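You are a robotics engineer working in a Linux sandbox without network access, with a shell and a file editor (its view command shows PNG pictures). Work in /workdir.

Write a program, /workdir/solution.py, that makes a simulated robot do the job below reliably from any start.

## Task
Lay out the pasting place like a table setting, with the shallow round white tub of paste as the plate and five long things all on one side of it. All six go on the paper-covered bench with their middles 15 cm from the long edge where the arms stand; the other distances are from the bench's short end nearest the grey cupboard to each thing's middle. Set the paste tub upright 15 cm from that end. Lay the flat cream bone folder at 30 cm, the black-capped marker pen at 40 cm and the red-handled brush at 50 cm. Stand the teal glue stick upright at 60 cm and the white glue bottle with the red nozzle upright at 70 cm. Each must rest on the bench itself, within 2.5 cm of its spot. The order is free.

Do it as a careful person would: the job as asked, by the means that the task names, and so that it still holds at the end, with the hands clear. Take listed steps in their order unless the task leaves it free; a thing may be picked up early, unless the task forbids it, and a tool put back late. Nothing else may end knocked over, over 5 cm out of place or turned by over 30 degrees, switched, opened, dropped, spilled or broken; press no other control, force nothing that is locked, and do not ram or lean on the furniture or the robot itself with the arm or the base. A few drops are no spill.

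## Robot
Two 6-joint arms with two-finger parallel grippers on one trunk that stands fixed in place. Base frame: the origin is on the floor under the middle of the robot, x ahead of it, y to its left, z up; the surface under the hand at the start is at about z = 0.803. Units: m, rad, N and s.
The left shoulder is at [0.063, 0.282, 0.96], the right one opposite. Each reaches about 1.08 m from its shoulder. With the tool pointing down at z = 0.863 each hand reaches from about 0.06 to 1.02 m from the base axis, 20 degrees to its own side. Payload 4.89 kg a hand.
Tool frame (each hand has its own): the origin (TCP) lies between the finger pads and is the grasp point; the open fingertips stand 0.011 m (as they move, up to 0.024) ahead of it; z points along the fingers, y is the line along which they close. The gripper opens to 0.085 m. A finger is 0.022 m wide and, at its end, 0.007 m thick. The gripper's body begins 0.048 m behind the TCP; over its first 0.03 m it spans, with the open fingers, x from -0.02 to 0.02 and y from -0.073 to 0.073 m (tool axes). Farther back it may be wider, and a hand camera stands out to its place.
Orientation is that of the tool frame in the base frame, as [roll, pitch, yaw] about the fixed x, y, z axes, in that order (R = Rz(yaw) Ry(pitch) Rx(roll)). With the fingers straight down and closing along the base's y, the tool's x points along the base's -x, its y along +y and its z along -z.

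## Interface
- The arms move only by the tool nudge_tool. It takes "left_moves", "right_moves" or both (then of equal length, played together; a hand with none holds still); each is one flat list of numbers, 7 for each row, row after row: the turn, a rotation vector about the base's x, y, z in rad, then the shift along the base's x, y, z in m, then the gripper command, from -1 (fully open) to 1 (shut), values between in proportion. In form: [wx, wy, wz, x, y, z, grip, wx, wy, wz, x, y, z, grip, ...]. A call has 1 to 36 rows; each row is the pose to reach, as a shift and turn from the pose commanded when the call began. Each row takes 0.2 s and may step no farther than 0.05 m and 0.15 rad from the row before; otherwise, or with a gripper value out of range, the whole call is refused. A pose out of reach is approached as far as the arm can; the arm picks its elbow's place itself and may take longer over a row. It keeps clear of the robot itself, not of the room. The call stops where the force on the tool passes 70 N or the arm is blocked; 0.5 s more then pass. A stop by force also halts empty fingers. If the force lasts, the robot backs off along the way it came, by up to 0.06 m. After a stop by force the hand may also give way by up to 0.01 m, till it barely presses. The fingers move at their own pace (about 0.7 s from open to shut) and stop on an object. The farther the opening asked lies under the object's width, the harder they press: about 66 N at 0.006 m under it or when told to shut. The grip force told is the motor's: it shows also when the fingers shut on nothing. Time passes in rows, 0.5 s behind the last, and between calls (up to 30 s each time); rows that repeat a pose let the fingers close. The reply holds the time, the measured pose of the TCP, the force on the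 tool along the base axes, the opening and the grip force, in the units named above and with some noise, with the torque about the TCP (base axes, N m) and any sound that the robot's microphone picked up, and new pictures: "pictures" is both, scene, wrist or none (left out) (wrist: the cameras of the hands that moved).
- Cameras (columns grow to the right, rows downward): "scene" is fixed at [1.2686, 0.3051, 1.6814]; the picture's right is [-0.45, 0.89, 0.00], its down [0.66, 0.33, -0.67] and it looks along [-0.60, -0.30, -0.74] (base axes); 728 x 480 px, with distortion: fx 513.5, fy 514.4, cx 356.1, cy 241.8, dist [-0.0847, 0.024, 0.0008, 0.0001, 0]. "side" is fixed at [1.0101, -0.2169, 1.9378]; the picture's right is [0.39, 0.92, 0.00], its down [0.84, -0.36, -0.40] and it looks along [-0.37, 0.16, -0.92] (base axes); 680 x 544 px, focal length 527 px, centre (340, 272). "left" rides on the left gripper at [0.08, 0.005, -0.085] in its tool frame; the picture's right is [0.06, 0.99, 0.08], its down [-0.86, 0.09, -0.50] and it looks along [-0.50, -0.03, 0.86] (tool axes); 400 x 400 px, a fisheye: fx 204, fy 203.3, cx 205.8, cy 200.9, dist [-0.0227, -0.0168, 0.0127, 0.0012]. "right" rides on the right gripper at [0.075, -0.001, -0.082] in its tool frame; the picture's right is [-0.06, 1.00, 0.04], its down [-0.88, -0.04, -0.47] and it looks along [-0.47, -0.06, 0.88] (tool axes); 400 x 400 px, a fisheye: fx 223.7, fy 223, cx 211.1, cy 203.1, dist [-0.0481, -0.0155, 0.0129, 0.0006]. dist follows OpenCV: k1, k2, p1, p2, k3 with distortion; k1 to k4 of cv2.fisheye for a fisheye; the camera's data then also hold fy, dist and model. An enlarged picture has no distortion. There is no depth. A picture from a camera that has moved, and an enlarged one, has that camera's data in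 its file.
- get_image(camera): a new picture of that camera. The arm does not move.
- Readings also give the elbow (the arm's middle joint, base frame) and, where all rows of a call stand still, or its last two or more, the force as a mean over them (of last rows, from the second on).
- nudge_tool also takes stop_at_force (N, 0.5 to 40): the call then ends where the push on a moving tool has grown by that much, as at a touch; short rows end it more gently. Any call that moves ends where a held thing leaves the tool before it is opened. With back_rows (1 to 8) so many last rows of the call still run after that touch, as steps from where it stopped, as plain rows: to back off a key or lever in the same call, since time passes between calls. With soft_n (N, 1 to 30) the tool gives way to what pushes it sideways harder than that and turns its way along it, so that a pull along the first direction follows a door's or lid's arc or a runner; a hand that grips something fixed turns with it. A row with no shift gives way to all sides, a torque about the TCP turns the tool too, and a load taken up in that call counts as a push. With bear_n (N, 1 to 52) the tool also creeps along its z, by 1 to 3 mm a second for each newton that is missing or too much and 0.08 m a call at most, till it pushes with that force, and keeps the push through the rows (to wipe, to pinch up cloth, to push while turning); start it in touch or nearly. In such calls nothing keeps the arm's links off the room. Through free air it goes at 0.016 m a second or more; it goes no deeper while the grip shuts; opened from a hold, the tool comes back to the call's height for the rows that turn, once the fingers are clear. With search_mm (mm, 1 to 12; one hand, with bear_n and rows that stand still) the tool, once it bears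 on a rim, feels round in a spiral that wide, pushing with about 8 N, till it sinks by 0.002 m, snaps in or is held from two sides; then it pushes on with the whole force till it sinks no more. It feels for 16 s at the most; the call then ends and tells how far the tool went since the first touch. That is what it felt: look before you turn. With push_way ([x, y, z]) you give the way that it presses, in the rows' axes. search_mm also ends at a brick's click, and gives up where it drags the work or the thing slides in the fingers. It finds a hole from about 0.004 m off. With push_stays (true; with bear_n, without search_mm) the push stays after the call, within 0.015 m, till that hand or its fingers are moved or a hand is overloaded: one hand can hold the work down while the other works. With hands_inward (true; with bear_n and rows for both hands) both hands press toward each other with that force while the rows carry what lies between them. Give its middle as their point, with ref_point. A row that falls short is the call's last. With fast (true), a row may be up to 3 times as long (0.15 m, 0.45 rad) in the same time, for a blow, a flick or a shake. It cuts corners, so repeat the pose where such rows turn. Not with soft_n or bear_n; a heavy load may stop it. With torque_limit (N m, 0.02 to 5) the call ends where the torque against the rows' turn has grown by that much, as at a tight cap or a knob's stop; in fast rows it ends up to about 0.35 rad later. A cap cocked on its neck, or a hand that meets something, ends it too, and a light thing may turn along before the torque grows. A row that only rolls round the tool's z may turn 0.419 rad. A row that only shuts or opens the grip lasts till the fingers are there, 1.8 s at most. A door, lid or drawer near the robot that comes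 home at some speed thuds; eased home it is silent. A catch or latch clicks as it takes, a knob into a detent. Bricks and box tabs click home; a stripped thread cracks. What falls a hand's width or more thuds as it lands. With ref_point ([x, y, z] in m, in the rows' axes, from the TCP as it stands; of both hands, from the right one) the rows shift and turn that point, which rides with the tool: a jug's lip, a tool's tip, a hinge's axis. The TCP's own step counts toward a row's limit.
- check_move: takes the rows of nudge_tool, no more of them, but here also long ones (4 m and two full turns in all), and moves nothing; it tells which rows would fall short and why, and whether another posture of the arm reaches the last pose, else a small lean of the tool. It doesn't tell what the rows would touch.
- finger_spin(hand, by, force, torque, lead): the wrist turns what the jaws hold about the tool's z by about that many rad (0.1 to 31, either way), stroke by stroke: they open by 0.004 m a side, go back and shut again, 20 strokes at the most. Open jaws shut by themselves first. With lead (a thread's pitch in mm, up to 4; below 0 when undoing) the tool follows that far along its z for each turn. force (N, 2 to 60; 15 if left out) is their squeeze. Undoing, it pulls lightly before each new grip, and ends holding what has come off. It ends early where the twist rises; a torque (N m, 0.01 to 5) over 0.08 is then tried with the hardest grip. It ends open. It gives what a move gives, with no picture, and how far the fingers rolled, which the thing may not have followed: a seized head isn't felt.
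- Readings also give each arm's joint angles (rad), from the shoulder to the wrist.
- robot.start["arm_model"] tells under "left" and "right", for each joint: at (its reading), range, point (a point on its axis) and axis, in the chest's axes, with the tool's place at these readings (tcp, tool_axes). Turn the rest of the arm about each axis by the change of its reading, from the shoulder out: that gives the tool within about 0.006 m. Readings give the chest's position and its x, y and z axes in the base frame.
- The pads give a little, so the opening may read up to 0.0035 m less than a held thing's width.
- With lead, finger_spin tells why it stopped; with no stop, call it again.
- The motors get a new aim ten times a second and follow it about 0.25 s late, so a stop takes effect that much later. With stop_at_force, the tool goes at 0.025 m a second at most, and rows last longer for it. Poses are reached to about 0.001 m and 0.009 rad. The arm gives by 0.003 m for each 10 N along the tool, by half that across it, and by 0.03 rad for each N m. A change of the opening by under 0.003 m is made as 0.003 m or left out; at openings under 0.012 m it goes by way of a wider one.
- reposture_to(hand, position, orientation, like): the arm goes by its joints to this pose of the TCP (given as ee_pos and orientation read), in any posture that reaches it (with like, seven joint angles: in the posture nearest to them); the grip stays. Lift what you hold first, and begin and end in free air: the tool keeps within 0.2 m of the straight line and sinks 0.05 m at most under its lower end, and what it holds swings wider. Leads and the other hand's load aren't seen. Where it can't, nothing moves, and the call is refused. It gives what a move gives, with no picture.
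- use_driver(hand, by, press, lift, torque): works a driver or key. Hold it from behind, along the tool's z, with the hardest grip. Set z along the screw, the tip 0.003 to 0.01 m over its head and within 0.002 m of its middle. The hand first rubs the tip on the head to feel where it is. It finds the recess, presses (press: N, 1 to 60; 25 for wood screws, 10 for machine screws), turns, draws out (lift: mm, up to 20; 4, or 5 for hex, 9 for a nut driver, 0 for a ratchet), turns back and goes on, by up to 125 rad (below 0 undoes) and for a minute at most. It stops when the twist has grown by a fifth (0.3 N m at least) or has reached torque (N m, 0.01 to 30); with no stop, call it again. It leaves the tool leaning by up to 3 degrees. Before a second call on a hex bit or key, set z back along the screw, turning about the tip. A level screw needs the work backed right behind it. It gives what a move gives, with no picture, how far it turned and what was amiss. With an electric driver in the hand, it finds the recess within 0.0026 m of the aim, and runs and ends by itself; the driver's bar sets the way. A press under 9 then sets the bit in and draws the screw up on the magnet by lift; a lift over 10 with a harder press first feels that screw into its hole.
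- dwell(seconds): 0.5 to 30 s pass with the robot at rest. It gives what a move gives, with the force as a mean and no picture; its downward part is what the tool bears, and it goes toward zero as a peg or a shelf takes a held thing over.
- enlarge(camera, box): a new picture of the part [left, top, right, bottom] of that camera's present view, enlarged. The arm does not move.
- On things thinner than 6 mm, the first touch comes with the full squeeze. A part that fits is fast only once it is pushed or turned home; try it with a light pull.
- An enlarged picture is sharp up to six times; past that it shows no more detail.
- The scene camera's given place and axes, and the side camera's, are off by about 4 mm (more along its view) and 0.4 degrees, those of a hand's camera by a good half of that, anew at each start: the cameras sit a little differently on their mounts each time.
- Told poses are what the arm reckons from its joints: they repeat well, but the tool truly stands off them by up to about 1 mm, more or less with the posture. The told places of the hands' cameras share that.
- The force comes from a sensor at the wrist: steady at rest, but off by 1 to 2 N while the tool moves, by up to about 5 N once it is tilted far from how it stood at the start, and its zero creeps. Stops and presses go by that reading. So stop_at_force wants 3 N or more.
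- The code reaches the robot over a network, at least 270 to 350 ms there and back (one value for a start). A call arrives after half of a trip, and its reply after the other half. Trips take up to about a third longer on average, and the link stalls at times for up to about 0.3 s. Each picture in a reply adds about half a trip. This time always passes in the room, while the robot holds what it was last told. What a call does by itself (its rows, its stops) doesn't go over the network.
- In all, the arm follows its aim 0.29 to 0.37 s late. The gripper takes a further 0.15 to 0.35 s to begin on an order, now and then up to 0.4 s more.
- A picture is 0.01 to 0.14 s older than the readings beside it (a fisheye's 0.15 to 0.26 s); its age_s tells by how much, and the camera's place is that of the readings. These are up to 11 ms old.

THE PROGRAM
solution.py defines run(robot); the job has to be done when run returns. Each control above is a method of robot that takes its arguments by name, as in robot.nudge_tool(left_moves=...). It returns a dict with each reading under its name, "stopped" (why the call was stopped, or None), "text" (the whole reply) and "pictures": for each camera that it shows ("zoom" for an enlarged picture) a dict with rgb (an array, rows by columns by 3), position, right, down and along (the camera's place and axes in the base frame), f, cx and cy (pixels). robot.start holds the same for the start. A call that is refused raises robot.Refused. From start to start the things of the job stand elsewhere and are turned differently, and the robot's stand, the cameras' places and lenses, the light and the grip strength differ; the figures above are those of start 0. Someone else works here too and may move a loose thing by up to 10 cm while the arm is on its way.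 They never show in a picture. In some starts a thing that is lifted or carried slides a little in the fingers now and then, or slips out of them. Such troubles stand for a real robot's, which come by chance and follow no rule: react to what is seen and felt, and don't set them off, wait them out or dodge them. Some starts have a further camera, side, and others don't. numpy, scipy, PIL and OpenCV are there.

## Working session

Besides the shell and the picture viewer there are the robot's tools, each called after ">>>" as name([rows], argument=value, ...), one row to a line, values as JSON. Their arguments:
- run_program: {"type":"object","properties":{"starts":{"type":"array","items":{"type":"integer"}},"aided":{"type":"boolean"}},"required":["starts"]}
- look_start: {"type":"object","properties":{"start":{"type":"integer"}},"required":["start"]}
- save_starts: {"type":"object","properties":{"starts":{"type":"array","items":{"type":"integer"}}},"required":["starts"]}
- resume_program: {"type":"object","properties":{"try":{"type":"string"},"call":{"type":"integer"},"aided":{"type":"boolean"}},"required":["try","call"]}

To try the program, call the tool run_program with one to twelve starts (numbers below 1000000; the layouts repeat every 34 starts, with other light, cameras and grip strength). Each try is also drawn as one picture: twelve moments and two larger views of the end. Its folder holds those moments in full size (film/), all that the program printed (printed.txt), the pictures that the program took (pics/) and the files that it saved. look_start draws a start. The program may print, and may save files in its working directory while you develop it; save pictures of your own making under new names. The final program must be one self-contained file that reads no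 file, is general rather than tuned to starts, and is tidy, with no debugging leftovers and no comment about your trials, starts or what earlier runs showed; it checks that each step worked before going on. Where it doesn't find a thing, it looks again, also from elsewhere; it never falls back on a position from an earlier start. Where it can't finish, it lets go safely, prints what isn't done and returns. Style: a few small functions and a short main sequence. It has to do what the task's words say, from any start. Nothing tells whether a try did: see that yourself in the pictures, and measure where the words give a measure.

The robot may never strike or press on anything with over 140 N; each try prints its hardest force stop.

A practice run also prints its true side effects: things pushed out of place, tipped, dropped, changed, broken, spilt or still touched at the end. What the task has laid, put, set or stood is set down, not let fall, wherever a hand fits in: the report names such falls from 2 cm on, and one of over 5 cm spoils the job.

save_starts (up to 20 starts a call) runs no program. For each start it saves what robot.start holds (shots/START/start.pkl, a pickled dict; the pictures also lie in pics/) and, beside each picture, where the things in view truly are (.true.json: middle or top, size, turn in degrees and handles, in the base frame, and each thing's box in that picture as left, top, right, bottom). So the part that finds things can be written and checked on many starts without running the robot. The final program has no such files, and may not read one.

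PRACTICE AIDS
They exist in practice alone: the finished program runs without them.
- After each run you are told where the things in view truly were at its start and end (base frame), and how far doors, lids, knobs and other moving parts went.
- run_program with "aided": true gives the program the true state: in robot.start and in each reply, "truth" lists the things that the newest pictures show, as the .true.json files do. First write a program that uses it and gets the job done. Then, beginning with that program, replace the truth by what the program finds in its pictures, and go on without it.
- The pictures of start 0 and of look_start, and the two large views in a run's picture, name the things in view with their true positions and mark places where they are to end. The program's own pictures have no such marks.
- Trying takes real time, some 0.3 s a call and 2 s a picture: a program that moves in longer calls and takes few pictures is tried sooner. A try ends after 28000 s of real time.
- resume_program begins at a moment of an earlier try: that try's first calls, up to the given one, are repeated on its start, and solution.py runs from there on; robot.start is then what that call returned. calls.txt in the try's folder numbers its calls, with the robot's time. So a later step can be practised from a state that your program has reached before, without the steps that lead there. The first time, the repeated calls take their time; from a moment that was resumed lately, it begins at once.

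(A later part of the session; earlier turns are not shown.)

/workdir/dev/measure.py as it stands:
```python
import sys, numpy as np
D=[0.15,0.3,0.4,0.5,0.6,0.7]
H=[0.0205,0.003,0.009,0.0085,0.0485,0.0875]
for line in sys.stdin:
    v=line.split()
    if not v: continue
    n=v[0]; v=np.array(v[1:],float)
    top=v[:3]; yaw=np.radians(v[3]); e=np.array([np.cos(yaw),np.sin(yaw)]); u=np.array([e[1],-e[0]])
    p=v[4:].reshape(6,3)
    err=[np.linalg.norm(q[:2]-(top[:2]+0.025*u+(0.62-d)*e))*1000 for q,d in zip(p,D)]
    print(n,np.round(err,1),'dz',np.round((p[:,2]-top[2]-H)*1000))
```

View /workdir/out/cmp5005.png

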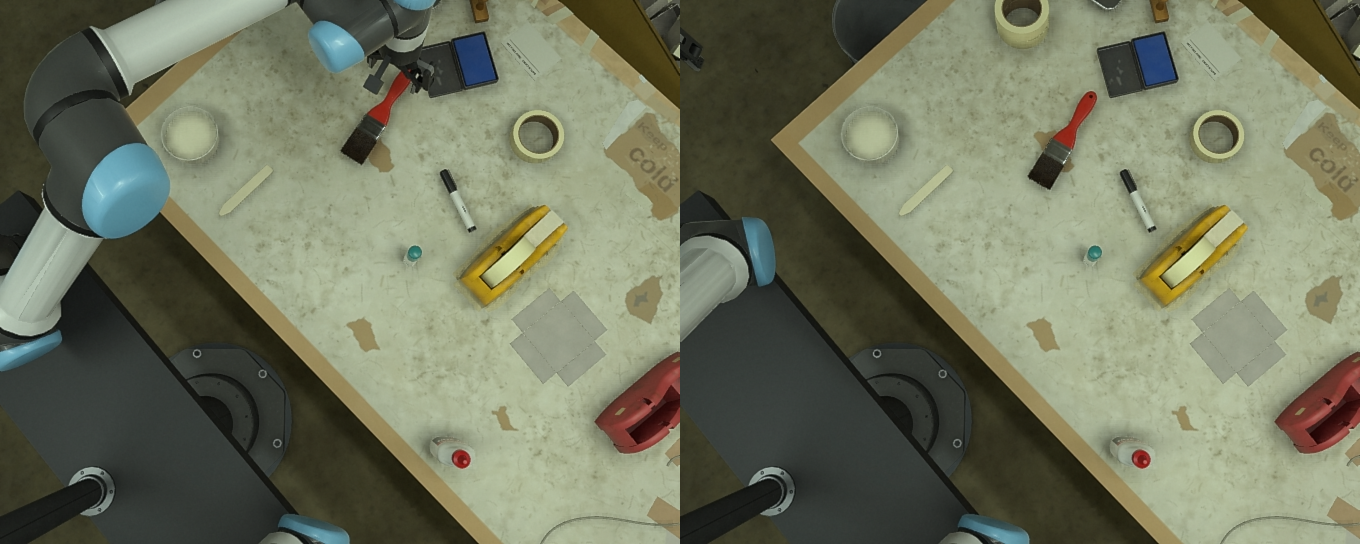

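>>> run_program(starts=[5012,5013,5014,5015,5016,5017,5018,5019,5020,5021,5022])

```text
start 5012: the program ran to its end; ended at 483 s after 228 calls; force stops 0; side effects: none; picture: runs/017_start5012/film.png
truly, at the start (base frame, m): paste tub middle [0.657, 0.288, 0.83], turned -151.0 degrees; bare bench strip top [0.482, -0.106, 0.81], turned 86.0 degrees; bone folder middle [0.884, 0.093, 0.813], turned -173.0 degrees; marker pen middle [0.844, -0.093, 0.819], turned 73.0 degrees; paste brush middle [0.796, 0.174, 0.818], turned -173.0 degrees; glue stick middle [0.777, 0.011, 0.858], turned -126.0 degrees; glue bottle middle [0.544, -0.181, 0.897], turned -12.0 degrees; tape roll middle [0.744, -0.266, 0.882], turned to 0.0 degrees (shut 0.0, open 360.0); tape strip end middle [0.824, -0.275, 0.892], turned -6.0 degrees; tape dispenser middle [0.775, -0.269, 0.857], turned -6.0 degrees; tape strip middle [0.854, -0.278, 0.893], turned -6.0 degrees; blank wall middle [0.701, -0.38, 0.811], turned to 0.0 degrees (shut 0.0, open 90.0); greyboard blank middle [0.742, -0.432, 0.811], turned 38.0 degrees; blank wall middle [0.794, -0.392, 0.811], turned to 0.0 degrees (shut 0.0, open 90.0); blank wall middle [0.69, -0.473, 0.811], turned to 0.0 degrees (shut 0.0, open 90.0)
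truly, at the end (base frame, m): paste tub middle [0.549, 0.357, 0.83], turned -156.0 degrees; bare bench strip top [0.482, -0.106, 0.81], turned 86.0 degrees; bone folder middle [0.532, 0.211, 0.813], turned 176.0 degrees; marker pen middle [0.523, 0.112, 0.82], turned -5.0 degrees; paste brush middle [0.514, 0.011, 0.818], turned 176.0 degrees; glue stick middle [0.508, -0.087, 0.858], turned -115.0 degrees; glue bottle middle [0.501, -0.188, 0.897], turned -2.0 degrees; grey cord middle [0.521, -0.757, 0.812]
truly, parts that move: tape roll turns from 0 (shut) to 360 (open) degrees: 0 at the start, 0 to 0 on the way, 0 at the end; blank wall turns from 0 (shut) to 90 (open) degrees: 0 at the start, 0 to 0 on the way, 0 at the end; blank wall turns from 0 (shut) to 90 (open) degrees: 0 at the start, 0 to 0 on the way, 0 at the end; blank wall turns from 0 (shut) to 90 (open) degrees: 0 at the start, 0 to 0 on the way, 0 at the end; blank wall turns from 0 (shut) to 90 (open) degrees: 0 at the start, 0 to 0 on the way, 0 at the end; blank wall turns from 0 (shut) to 90 (open) degrees: 0 at the start, 0 to 0 on the way, 0 at the end
Looking again: the paste tub slipped out of the fingers.
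Looking again: the marker pen slipped out of the fingers.
All six things are in place.

start 5013: the program ran to its end; ended at 420 s after 205 calls; force stops 0; side effects: none; picture: runs/017_start5013/film.png
truly, at the start (base frame, m): paste tub middle [0.599, 0.136, 0.815], turned -106.0 degrees; bare bench strip top [0.56, -0.128, 0.795], turned 88.0 degrees; bone folder middle [0.818, -0.016, 0.798], turned 172.0 degrees; marker pen middle [0.939, -0.069, 0.804], turned 82.0 degrees; paste brush middle [0.838, 0.163, 0.804], turned -166.0 degrees; glue stick middle [0.73, 0.023, 0.844], turned -69.0 degrees; glue bottle middle [0.668, -0.225, 0.883], turned -72.0 degrees; tape roll middle [0.829, -0.275, 0.867], turned to 0.0 degrees (shut 0.0, open 360.0); masking tape roll middle [0.934, 0.406, 0.84], turned 104.0 degrees; blank wall middle [0.737, -0.411, 0.796], turned to 0.0 degrees (shut 0.0, open 90.0); masking tape roll middle [0.933, 0.404, 0.81], turned 74.0 degrees; tape dispenser middle [0.861, -0.277, 0.842], turned -4.0 degrees; tape strip end middle [0.91, -0.28, 0.878], turned -4.0 degrees
truly, at the end (base frame, m): paste tub middle [0.6, 0.341, 0.815], turned -92.0 degrees; bare bench strip top [0.56, -0.128, 0.795], turned 88.0 degrees; bone folder middle [0.591, 0.19, 0.798], turned 178.0 degrees; marker pen middle [0.585, 0.09, 0.804], turned -2.0 degrees; paste brush middle [0.589, -0.009, 0.804], turned 179.0 degrees; glue stick middle [0.584, -0.109, 0.844], turned -55.0 degrees; glue bottle middle [0.58, -0.21, 0.883], turned -70.0 degrees
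truly, parts that move: tape roll turns from 0 (shut) to 360 (open) degrees: 0 at the start, 0 to 0 on the way, 0 at the end; blank wall turns from 0 (shut) to 90 (open) degrees: 0 at the start, 0 to 0 on the way, 0 at the end; blank wall turns from 0 (shut) to 90 (open) degrees: 0 at the start, 0 to 0 on the way, 0 at the end; blank wall turns from 0 (shut) to 90 (open) degrees: 0 at the start, 0 to 0 on the way, 0 at the end; blank wall turns from 0 (shut) to 90 (open) degrees: 0 at the start, 0 to 0 on the way, 0 at the end; blank wall turns from 0 (shut) to 90 (open) degrees: 0 at the start, 0 to 0 on the way, 0 at the end
All six things are in place.

start 5014: the program ran to its end; ended at 338 s after 167 calls; force stops 0; side effects: none; picture: runs/017_start5014/film.png
truly, at the start (base frame, m): paste tub middle [0.657, 0.336, 0.825], turned -101.0 degrees; bare bench strip top [0.508, -0.084, 0.805], turned 87.0 degrees; bone folder middle [0.858, 0.06, 0.808], turned 166.0 degrees; marker pen middle [0.664, 0.048, 0.814], turned 75.0 degrees; paste brush middle [0.771, 0.216, 0.813], turned -169.0 degrees; glue stick middle [0.758, -0.017, 0.853], turned 167.0 degrees; glue bottle middle [0.454, -0.254, 0.892], turned 84.0 degrees; tape roll middle [0.773, -0.238, 0.877], turned to 0.0 degrees (shut 0.0, open 360.0); masking tape roll middle [0.971, 0.392, 0.85], turned 101.0 degrees; masking tape roll middle [0.97, 0.39, 0.82], turned 71.0 degrees; tape dispenser middle [0.804, -0.24, 0.852], turned -5.0 degrees; tape strip end middle [0.853, -0.245, 0.888], turned -5.0 degrees; tape strip middle [0.883, -0.248, 0.888], turned -5.0 degrees; blank wall middle [0.656, -0.395, 0.806], turned to 0.0 degrees (shut 0.0, open 90.0)
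truly, at the end (base frame, m): paste tub middle [0.559, 0.385, 0.825], turned -105.0 degrees; bare bench strip top [0.508, -0.084, 0.805], turned 87.0 degrees; bone folder middle [0.549, 0.234, 0.808], turned 177.0 degrees; marker pen middle [0.543, 0.133, 0.814], turned -3.0 degrees; paste brush middle [0.537, 0.034, 0.813], turned 177.0 degrees; glue stick middle [0.533, -0.066, 0.853], turned 179.0 degrees; glue bottle middle [0.527, -0.166, 0.893], turned 96.0 degrees; blank wall middle [0.611, -0.477, 0.806], turned to 0.0 degrees (shut 0.0, open 90.0)
truly, parts that move: tape roll turns from 0 (shut) to 360 (open) degrees: 0 at the start, 0 to 0 on the way, 0 at the end; blank wall turns from 0 (shut) to 90 (open) degrees: 0 at the start, 0 to 0 on the way, 0 at the end; blank wall turns from 0 (shut) to 90 (open) degrees: 0 at the start, 0 to 0 on the way, 0 at the end; blank wall turns from 0 (shut) to 90 (open) degrees: 0 at the start, 0 to 0 on the way, 0 at the end; blank wall turns from 0 (shut) to 90 (open) degrees: 0 at the start, 0 to 0 on the way, 0 at the end; blank wall turns from 0 (shut) to 90 (open) degrees: 0 at the start, 0 to 0 on the way, 0 at the end
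All six things are in place.

start 5015: the program ran to its end; ended at 353 s after 170 calls; force stops 0; side effects: none; picture: runs/017_start5015/film.png
truly, at the start (base frame, m): paste tub middle [0.744, 0.434, 0.814], turned 143.0 degrees; bare bench strip top [0.569, -0.094, 0.794], turned 93.0 degrees; bone folder middle [0.85, 0.105, 0.796], turned 175.0 degrees; marker pen middle [0.912, -0.047, 0.803], turned 90.0 degrees; paste brush middle [0.845, 0.174, 0.802], turned -169.0 degrees; glue stick middle [0.781, -0.068, 0.842], turned -94.0 degrees; glue bottle middle [0.592, -0.289, 0.881], turned 24.0 degrees; tape roll middle [0.849, -0.218, 0.866], turned to 0.0 degrees (shut 0.0, open 360.0); masking tape roll middle [0.962, 0.425, 0.838], turned 112.0 degrees; masking tape roll middle [0.961, 0.423, 0.808], turned 82.0 degrees; tape dispenser middle [0.881, -0.217, 0.841], turned 1.0 degrees; blank wall middle [0.782, -0.405, 0.794], turned to 0.0 degrees (shut 0.0, open 90.0); tape strip end middle [0.93, -0.216, 0.876], turned 1.0 degrees
truly, at the end (base frame, m): paste tub middle [0.567, 0.376, 0.814], turned 128.0 degrees; bare bench strip top [0.569, -0.094, 0.794], turned 93.0 degrees; bone folder middle [0.576, 0.227, 0.796], turned -177.0 degrees; marker pen middle [0.581, 0.128, 0.803], turned -176.0 degrees; paste brush middle [0.584, 0.026, 0.802], turned -177.0 degrees; glue stick middle [0.591, -0.074, 0.842], turned -90.0 degrees; glue bottle middle [0.597, -0.172, 0.881], turned 27.0 degrees
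truly, parts that move: tape roll turns from 0 (shut) to 360 (open) degrees: 0 at the start, 0 to 0 on the way, 0 at the end; blank wall turns from 0 (shut) to 90 (open) degrees: 0 at the start, 0 to 0 on the way, 0 at the end; blank wall turns from 0 (shut) to 90 (open) degrees: 0 at the start, 0 to 0 on the way, 0 at the end; blank wall turns from 0 (shut) to 90 (open) degrees: 0 at the start, 0 to 0 on the way, 0 at the end; blank wall turns from 0 (shut) to 90 (open) degrees: 0 at the start, 0 to 0 on the way, 0 at the end; blank wall turns from 0 (shut) to 90 (open) degrees: 0 at the start, 0 to 0 on the way, 0 at the end
All six things are in place.

start 5016: the program ran to its end; ended at 348 s after 169 calls; force stops 0; side effects: none; picture: runs/017_start5016/film.png
truly, at the start (base frame, m): paste tub middle [0.684, 0.348, 0.823], turned 12.0 degrees; bare bench strip top [0.496, -0.127, 0.803], turned 86.0 degrees; bone folder middle [0.746, 0.07, 0.806], turned 160.0 degrees; marker pen middle [0.629, 0.001, 0.812], turned 68.0 degrees; paste brush middle [0.795, 0.216, 0.811], turned -174.0 degrees; glue stick middle [0.949, -0.32, 0.852], turned -151.0 degrees; glue bottle middle [0.588, -0.398, 0.891], turned 130.0 degrees; tape roll middle [0.759, -0.285, 0.875], turned to 0.0 degrees (shut 0.0, open 360.0); tape strip end middle [0.84, -0.293, 0.886], turned -6.0 degrees; masking tape roll middle [0.95, 0.34, 0.848], turned 124.0 degrees; tape dispenser middle [0.791, -0.288, 0.85], turned -6.0 degrees; masking tape roll middle [0.95, 0.338, 0.818], turned 94.0 degrees; tape strip middle [0.869, -0.296, 0.886], turned -6.0 degrees; blank wall middle [0.687, -0.403, 0.804], turned to 0.0 degrees (shut 0.0, open 90.0)
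truly, at the end (base frame, m): paste tub middle [0.555, 0.34, 0.823], turned 8.0 degrees; bare bench strip top [0.496, -0.127, 0.803], turned 86.0 degrees; bone folder middle [0.545, 0.19, 0.806], turned 176.0 degrees; marker pen middle [0.536, 0.09, 0.812], turned -4.0 degrees; paste brush middle [0.528, -0.009, 0.811], turned 176.0 degrees; glue stick middle [0.524, -0.109, 0.852], turned -126.0 degrees; glue bottle middle [0.515, -0.208, 0.891], turned 141.0 degrees
truly, parts that move: tape roll turns from 0 (shut) to 360 (open) degrees: 0 at the start, 0 to 0 on the way, 0 at the end; blank wall turns from 0 (shut) to 90 (open) degrees: 0 at the start, 0 to 0 on the way, 0 at the end; blank wall turns from 0 (shut) to 90 (open) degrees: 0 at the start, 0 to 0 on the way, 0 at the end; blank wall turns from 0 (shut) to 90 (open) degrees: 0 at the start, 0 to 0 on the way, 0 at the end; blank wall turns from 0 (shut) to 90 (open) degrees: 0 at the start, 0 to 0 on the way, 0 at the end; blank wall turns from 0 (shut) to 90 (open) degrees: 0 at the start, 0 to 0 on the way, 0 at the end
All six things are in place.

start 5017: the program ran to its end; ended at 385 s after 167 calls; force stops 0; side effects: none; picture: runs/017_start5017/film.png
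truly, at the start (base frame, m): paste tub middle [0.839, 0.363, 0.814], turned -93.0 degrees; bare bench strip top [0.541, -0.086, 0.794], turned 93.0 degrees; bone folder middle [0.898, 0.152, 0.797], turned 174.0 degrees; marker pen middle [0.819, -0.047, 0.803], turned 100.0 degrees; paste brush middle [0.749, 0.228, 0.802], turned -177.0 degrees; glue stick middle [0.997, -0.225, 0.842], turned 20.0 degrees; glue bottle middle [0.678, -0.345, 0.881], turned 55.0 degrees; tape roll middle [0.82, -0.212, 0.866], turned to 0.0 degrees (shut 0.0, open 360.0); tape dispenser middle [0.852, -0.212, 0.841], turned 1.0 degrees; tape strip end middle [0.901, -0.211, 0.877], turned 1.0 degrees
truly, at the end (base frame, m): paste tub middle [0.546, 0.386, 0.814], turned -89.0 degrees; bare bench strip top [0.541, -0.086, 0.794], turned 93.0 degrees; bone folder middle [0.552, 0.235, 0.797], turned -177.0 degrees; marker pen middle [0.554, 0.136, 0.803], turned -177.0 degrees; paste brush middle [0.558, 0.035, 0.802], turned -177.0 degrees; glue stick middle [0.565, -0.065, 0.842], turned 23.0 degrees; glue bottle middle [0.57, -0.166, 0.881], turned 66.0 degrees
truly, parts that move: tape roll turns from 0 (shut) to 360 (open) degrees: 0 at the start, 0 to 0 on the way, 0 at the end; blank wall turns from 0 (shut) to 90 (open) degrees: 0 at the start, 0 to 0 on the way, 0 at the end; blank wall turns from 0 (shut) to 90 (open) degrees: 0 at the start, 0 to 0 on the way, 0 at the end; blank wall turns from 0 (shut) to 90 (open) degrees: 0 at the start, 0 to 0 on the way, 0 at the end; blank wall turns from 0 (shut) to 90 (open) degrees: 0 at the start, 0 to 0 on the way, 0 at the end; blank wall turns from 0 (shut) to 90 (open) degrees: 0 at the start, 0 to 0 on the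 way, 0 at the end
All six things are in place.

start 5018: the program ran to its end; ended at 488 s after 229 calls; force stops 0; side effects: none; picture: runs/017_start5018/film.png
truly, at the start (base frame, m): paste tub middle [0.686, 0.321, 0.816], turned -85.0 degrees; bare bench strip top [0.579, -0.075, 0.796], turned 93.0 degrees; bone folder middle [0.998, 0.048, 0.799], turned -164.0 degrees; marker pen middle [0.863, -0.05, 0.805], turned 98.0 degrees; paste brush middle [0.796, 0.158, 0.804], turned -175.0 degrees; glue stick middle [0.617, -0.19, 0.844], turned -74.0 degrees; glue bottle middle [0.546, -0.268, 0.883], turned 10.0 degrees; tape roll middle [0.858, -0.201, 0.868], turned to 0.0 degrees (shut 0.0, open 360.0); blank wall middle [0.773, -0.409, 0.797], turned to 0.0 degrees (shut 0.0, open 90.0); masking tape roll middle [0.886, 0.433, 0.841], turned -161.0 degrees; masking tape roll middle [0.888, 0.432, 0.811], turned 169.0 degrees; tape dispenser middle [0.89, -0.201, 0.843], turned 1.0 degrees
truly, at the end (base frame, m): paste tub middle [0.589, 0.389, 0.816], turned -85.0 degrees; bare bench strip top [0.579, -0.075, 0.796], turned 93.0 degrees; bone folder middle [0.584, 0.246, 0.799], turned -177.0 degrees; marker pen middle [0.593, 0.145, 0.804], turned -177.0 degrees; paste brush middle [0.597, 0.046, 0.804], turned -177.0 degrees; glue stick middle [0.601, -0.054, 0.844], turned -74.0 degrees; glue bottle middle [0.607, -0.155, 0.883], turned 13.0 degrees
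truly, parts that move: tape roll turns from 0 (shut) to 360 (open) degrees: 0 at the start, 0 to 0 on the way, 0 at the end; blank wall turns from 0 (shut) to 90 (open) degrees: 0 at the start, 0 to 0 on the way, 0 at the end; blank wall turns from 0 (shut) to 90 (open) degrees: 0 at the start, 0 to 0 on the way, 0 at the end; blank wall turns from 0 (shut) to 90 (open) degrees: 0 at the start, 0 to 0 on the way, 0 at the end; blank wall turns from 0 (shut) to 90 (open) degrees: 0 at the start, 0 to 0 on the way, 0 at the end; blank wall turns from 0 (shut) to 90 (open) degrees: 0 at the start, 0 to 0 on the way, 0 at the end
Looking again: the paste tub slipped out of the fingers.
Looking again: the marker pen slipped out of the fingers.
All six things are in place.

start 5019: the program ran to its end; ended at 376 s after 169 calls; force stops 0; side effects: none; picture: runs/017_start5019/film.png
truly, at the start (base frame, m): paste tub middle [0.769, 0.356, 0.822], turned 32.0 degrees; bare bench strip top [0.482, -0.101, 0.802], turned 86.0 degrees; bone folder middle [0.962, 0.015, 0.805], turned -175.0 degrees; marker pen middle [0.821, -0.104, 0.811], turned 101.0 degrees; paste brush middle [0.888, 0.101, 0.81], turned -173.0 degrees; glue stick middle [0.873, -0.127, 0.85], turned 90.0 degrees; glue bottle middle [0.489, -0.207, 0.889], turned 172.0 degrees; tape roll middle [0.744, -0.258, 0.874], turned to 0.0 degrees (shut 0.0, open 360.0); tape strip end middle [0.825, -0.267, 0.884], turned -6.0 degrees; tape dispenser middle [0.776, -0.262, 0.849], turned -6.0 degrees; tape strip middle [0.855, -0.27, 0.885], turned -6.0 degrees; blank wall middle [0.645, -0.367, 0.803], turned to 0.0 degrees (shut 0.0, open 90.0); blank wall middle [0.738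, -0.376, 0.803], turned to 0.0 degrees (shut 0.0, open 90.0); greyboard blank middle [0.687, -0.418, 0.803], turned 39.0 degrees; blank wall middle [0.635, -0.459, 0.803], turned to 0.0 degrees (shut 0.0, open 90.0); blank wall middle [0.728, -0.469, 0.803], turned to 0.0 degrees (shut 0.0, open 90.0)
truly, at the end (base frame, m): paste tub middle [0.541, 0.367, 0.822], turned 27.0 degrees; bare bench strip top [0.482, -0.101, 0.802], turned 86.0 degrees; bone folder middle [0.527, 0.217, 0.805], turned 176.0 degrees; marker pen middle [0.522, 0.116, 0.811], turned -4.0 degrees; paste brush middle [0.512, 0.018, 0.81], turned 176.0 degrees; glue stick middle [0.508, -0.083, 0.85], turned 101.0 degrees; glue bottle middle [0.502, -0.181, 0.889], turned -177.0 degrees; grey cord middle [0.525, -0.751, 0.804]
truly, parts that move: tape roll turns from 0 (shut) to 360 (open) degrees: 0 at the start, 0 to 0 on the way, 0 at the end; blank wall turns from 0 (shut) to 90 (open) degrees: 0 at the start, 0 to 0 on the way, 0 at the end; blank wall turns from 0 (shut) to 90 (open) degrees: 0 at the start, 0 to 0 on the way, 0 at the end; blank wall turns from 0 (shut) to 90 (open) degrees: 0 at the start, 0 to 0 on the way, 0 at the end; blank wall turns from 0 (shut) to 90 (open) degrees: 0 at the start, 0 to 0 on the way, 0 at the end; blank wall turns from 0 (shut) to 90 (open) degrees: 0 at the start, 0 to 0 on the way, 0 at the end
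All six things are in place.

start 5020: the program ran to its end; ended at 333 s after 165 calls; force stops 0; side effects: none; picture: runs/017_start5020/film.png
truly, at the start (base frame, m): paste tub middle [0.695, 0.545, 0.83], turned -163.0 degrees; bare bench strip top [0.549, -0.019, 0.809], turned 96.0 degrees; bone folder middle [0.671, 0.122, 0.812], turned -156.0 degrees; marker pen middle [0.842, 0.013, 0.818], turned 100.0 degrees; paste brush middle [0.757, 0.201, 0.818], turned 174.0 degrees; glue stick middle [0.787, -0.025, 0.858], turned 84.0 degrees; glue bottle middle [0.686, -0.374, 0.897], turned -167.0 degrees; tape roll middle [0.834, -0.131, 0.881], turned to 0.0 degrees (shut 0.0, open 360.0); blank wall middle [0.725, -0.257, 0.81], turned to 0.0 degrees (shut 0.0, open 90.0); greyboard blank middle [0.778, -0.298, 0.81], turned 143.0 degrees; tape dispenser middle [0.866, -0.129, 0.856], turned 4.0 degrees; blank wall middle [0.738, -0.35, 0.81], turned to 0.0 degrees (shut 0.0, open 90.0); blank wall middle [0.818, -0.245, 0.81], turned to 0.0 degrees (shut 0.0, open 90.0); tape strip end middle [0.915, -0.126, 0.892], turned 4.0 degrees
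truly, at the end (base frame, m): paste tub middle [0.528, 0.453, 0.83], turned -158.0 degrees; bare bench strip top [0.549, -0.019, 0.809], turned 96.0 degrees; bone folder middle [0.544, 0.302, 0.812], turned -174.0 degrees; marker pen middle [0.544, 0.203, 0.818], turned -175.0 degrees; paste brush middle [0.56, 0.103, 0.818], turned -174.0 degrees; glue stick middle [0.569, 0.005, 0.858], turned 74.0 degrees; glue bottle middle [0.581, -0.095, 0.897], turned -146.0 degrees
truly, parts that move: tape roll turns from 0 (shut) to 360 (open) degrees: 0 at the start, 0 to 0 on the way, 0 at the end; blank wall turns from 0 (shut) to 90 (open) degrees: 0 at the start, 0 to 0 on the way, 0 at the end; blank wall turns from 0 (shut) to 90 (open) degrees: 0 at the start, 0 to 0 on the way, 0 at the end; blank wall turns from 0 (shut) to 90 (open) degrees: 0 at the start, 0 to 0 on the way, 0 at the end; blank wall turns from 0 (shut) to 90 (open) degrees: 0 at the start, 0 to 0 on the way, 0 at the end
All six things are in place.

start 5021: the program ran to its end; ended at 463 s after 231 calls; force stops 0; side effects: none; picture: runs/017_start5021/film.png
truly, at the start (base frame, m): paste tub middle [0.743, 0.537, 0.814], turned -39.0 degrees; bare bench strip top [0.569, -0.035, 0.794], turned 93.0 degrees; bone folder middle [0.965, 0.141, 0.797], turned 167.0 degrees; marker pen middle [0.895, -0.009, 0.803], turned 97.0 degrees; paste brush middle [0.782, 0.2, 0.802], turned -176.0 degrees; glue stick middle [0.806, 0.006, 0.843], turned -91.0 degrees; glue bottle middle [0.671, -0.231, 0.882], turned 124.0 degrees; tape roll middle [0.85, -0.158, 0.866], turned to 0.0 degrees (shut 0.0, open 360.0); tape dispenser middle [0.882, -0.157, 0.841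], turned 1.0 degrees; tape strip end middle [0.931, -0.156, 0.877], turned 1.0 degrees
truly, at the end (base frame, m): paste tub middle [0.564, 0.435, 0.814], turned -39.0 degrees; bare bench strip top [0.569, -0.035, 0.794], turned 93.0 degrees; bone folder middle [0.576, 0.285, 0.797], turned -176.0 degrees; marker pen middle [0.577, 0.186, 0.803], turned -176.0 degrees; paste brush middle [0.585, 0.085, 0.802], turned -177.0 degrees; glue stick middle [0.592, -0.014, 0.843], turned -103.0 degrees; glue bottle middle [0.597, -0.115, 0.882], turned 125.0 degrees
truly, parts that move: tape roll turns from 0 (shut) to 360 (open) degrees: 0 at the start, 0 to 0 on the way, 0 at the end; blank wall turns from 0 (shut) to 90 (open) degrees: 0 at the start, 0 to 0 on the way, 0 at the end; blank wall turns from 0 (shut) to 90 (open) degrees: 0 at the start, 0 to 0 on the way, 0 at the end; blank wall turns from 0 (shut) to 90 (open) degrees: 0 at the start, 0 to 0 on the way, 0 at the end; blank wall turns from 0 (shut) to 90 (open) degrees: 0 at the start, 0 to 0 on the way, 0 at the end; blank wall turns from 0 (shut) to 90 (open) degrees: 0 at the start, 0 to 0 on the way, 0 at the end
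Looking again: the bone folder slipped out of the fingers.
All six things are in place.

start 5022: the program ran to its end; ended at 332 s after 170 calls; force stops 0; side effects: none; picture: runs/017_start5022/film.png
truly, at the start (base frame, m): paste tub middle [0.788, 0.367, 0.817], turned 69.0 degrees; bare bench strip top [0.552, -0.155, 0.797], turned 84.0 degrees; bone folder middle [0.774, 0.1, 0.8], turned 176.0 degrees; marker pen middle [0.758, 0.003, 0.806], turned 82.0 degrees; paste brush middle [0.891, 0.227, 0.805], turned 177.0 degrees; glue stick middle [0.771, -0.184, 0.845], turned -125.0 degrees; glue bottle middle [0.445, -0.284, 0.884], turned -132.0 degrees; tape roll middle [0.807, -0.324, 0.869], turned to 0.0 degrees (shut 0.0, open 360.0); tape dispenser middle [0.839, -0.328, 0.844], turned -8.0 degrees; tape strip end middle [0.887, -0.336, 0.88], turned -8.0 degrees; blank wall middle [0.771, -0.43, 0.798], turned to 0.0 degrees (shut 0.0, open 90.0)
truly, at the end (base frame, m): paste tub middle [0.63, 0.311, 0.817], turned 60.0 degrees; bare bench strip top [0.552, -0.155, 0.797], turned 84.0 degrees; bone folder middle [0.615, 0.161, 0.8], turned 174.0 degrees; marker pen middle [0.599, 0.064, 0.806], turned 174.0 degrees; paste brush middle [0.588, -0.038, 0.805], turned 174.0 degrees; glue stick middle [0.578, -0.138, 0.845], turned -131.0 degrees; glue bottle middle [0.568, -0.238, 0.884], turned -124.0 degrees
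truly, parts that move: tape roll turns from 0 (shut) to 360 (open) degrees: 0 at the start, 0 to 0 on the way, 0 at the end; blank wall turns from 0 (shut) to 90 (open) degrees: 0 at the start, 0 to 0 on the way, 0 at the end; blank wall turns from 0 (shut) to 90 (open) degrees: 0 at the start, 0 to 0 on the way, 0 at the end; blank wall turns from 0 (shut) to 90 (open) degrees: 0 at the start, 0 to 0 on the way, 0 at the end; blank wall turns from 0 (shut) to 90 (open) degrees: 0 at the start, 0 to 0 on the way, 0 at the end; blank wall turns from 0 (shut) to 90 (open) degrees: 0 at the start, 0 to 0 on the way, 0 at the end
All six things are in place.
```

```bash
cd /workdir; python dev/measure.py <<'EOF'
5012 0.482 -0.106 0.81 86 0.549 0.357 0.83 0.532 0.211 0.813 0.523 0.112 0.82 0.514 0.011 0.818 0.508 -0.087 0.858 0.501 -0.188 0.897
5013 0.56 -0.128 0.795 88 0.6 0.341 0.815 0.591 0.19 0.798 0.585 0.09 0.804 0.589 -0.009 0.804 0.584 -0.109 0.844 0.58 -0.21 0.883
5014 0.508 -0.084 0.805 87 0.559 0.385 0.825 0.549 0.234 0.808 0.543 0.133 0.814 0.537 0.034 0.813 0.533 -0.066 0.853 0.527 -0.166 0.893
5015 0.569 -0.094 0.794 93 0.567 0.376 0.814 0.576 0.227 0.796 0.581 0.128 0.803 0.584 0.026 0.802 0.591 -0.074 0.842 0.597 -0.172 0.881
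5016 0.496 -0.127 0.803 86 0.555 0.34 0.823 0.545 0.19 0.806 0.536 0.09 0.812 0.528 -0.009 0.811 0.524 -0.109 0.852 0.515 -0.208 0.891
5017 0.541 -0.086 0.794 93 0.546 0.386 0.814 0.552 0.235 0.797 0.554 0.136 0.803 0.558 0.035 0.802 0.565 -0.065 0.842 0.57 -0.166 0.881
5018 0.579 -0.075 0.796 93 0.589 0.389 0.816 0.584 0.246 0.799 0.593 0.145 0.804 0.597 0.046 0.804 0.601 -0.054 0.844 0.607 -0.155 0.883
5019 0.482 -0.101 0.802 86 0.541 0.367 0.822 0.527 0.217 0.805 0.522 0.116 0.811 0.512 0.018 0.81 0.508 -0.083 0.85 0.502 -0.181 0.889
5020 0.549 -0.019 0.809 96 0.528 0.453 0.83 0.544 0.302 0.812 0.544 0.203 0.818 0.56 0.103 0.818 0.569 0.005 0.858 0.581 -0.095 0.897
5021 0.569 -0.035 0.794 93 0.564 0.435 0.814 0.576 0.285 0.797 0.577 0.186 0.803 0.585 0.085 0.802 0.592 -0.014 0.843 0.597 -0.115 0.882
5022 0.552 -0.155 0.797 84 0.63 0.311 0.817 0.615 0.161 0.8 0.599 0.064 0.806 0.588 -0.038 0.805 0.578 -0.138 0.845 0.568 -0.238 0.884
EOF
```

```text
5012 [10.1  2.8  0.8  1.6  0.9  0.6] dz [-1. -0.  1. -1. -1. -1.]
5013 [1.4 5.2 7.7 0.2 1.7 2.5] dz [-1.  0.  0.  1.  0.  0.]
5014 [1.7 0.8 2.  2.3 1.2 2. ] dz [-1.  0. -0. -1. -1.  0.]
5015 [2.5 1.2 1.8 3.9 2.3 1.3] dz [-1. -1.  0. -0. -1. -1.]
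5016 [1.3 1.8 0.8 1.3 1.7 0.7] dz [-1.  0.  0. -0.  0.  0.]
5017 [4.8 2.8 1.1 1.7 0.3 1.4] dz [-1.  0.  0. -0. -1. -1.]
5018 [11.7  3.2  1.1  0.7  1.9  1.8] dz [-1.  0. -1. -0. -1. -1.]
5019 [1.6 2.3 0.8 3.5 0.4 1.7] dz [-1.  0.  0. -0. -1. -1.]
5020 [3.8 3.6 6.9 1.3 3.2 1.5] dz [ 0.  0. -0.  0.  0.  0.]
5021 [5.4 1.5 5.5 2.9 1.  1.8] dz [-1.  0.  0. -0.  0.  0.]
5022 [4.2 4.7 2.9 1.4 1.  1. ] dz [-1.  0.  0. -0. -1. -1.]
```

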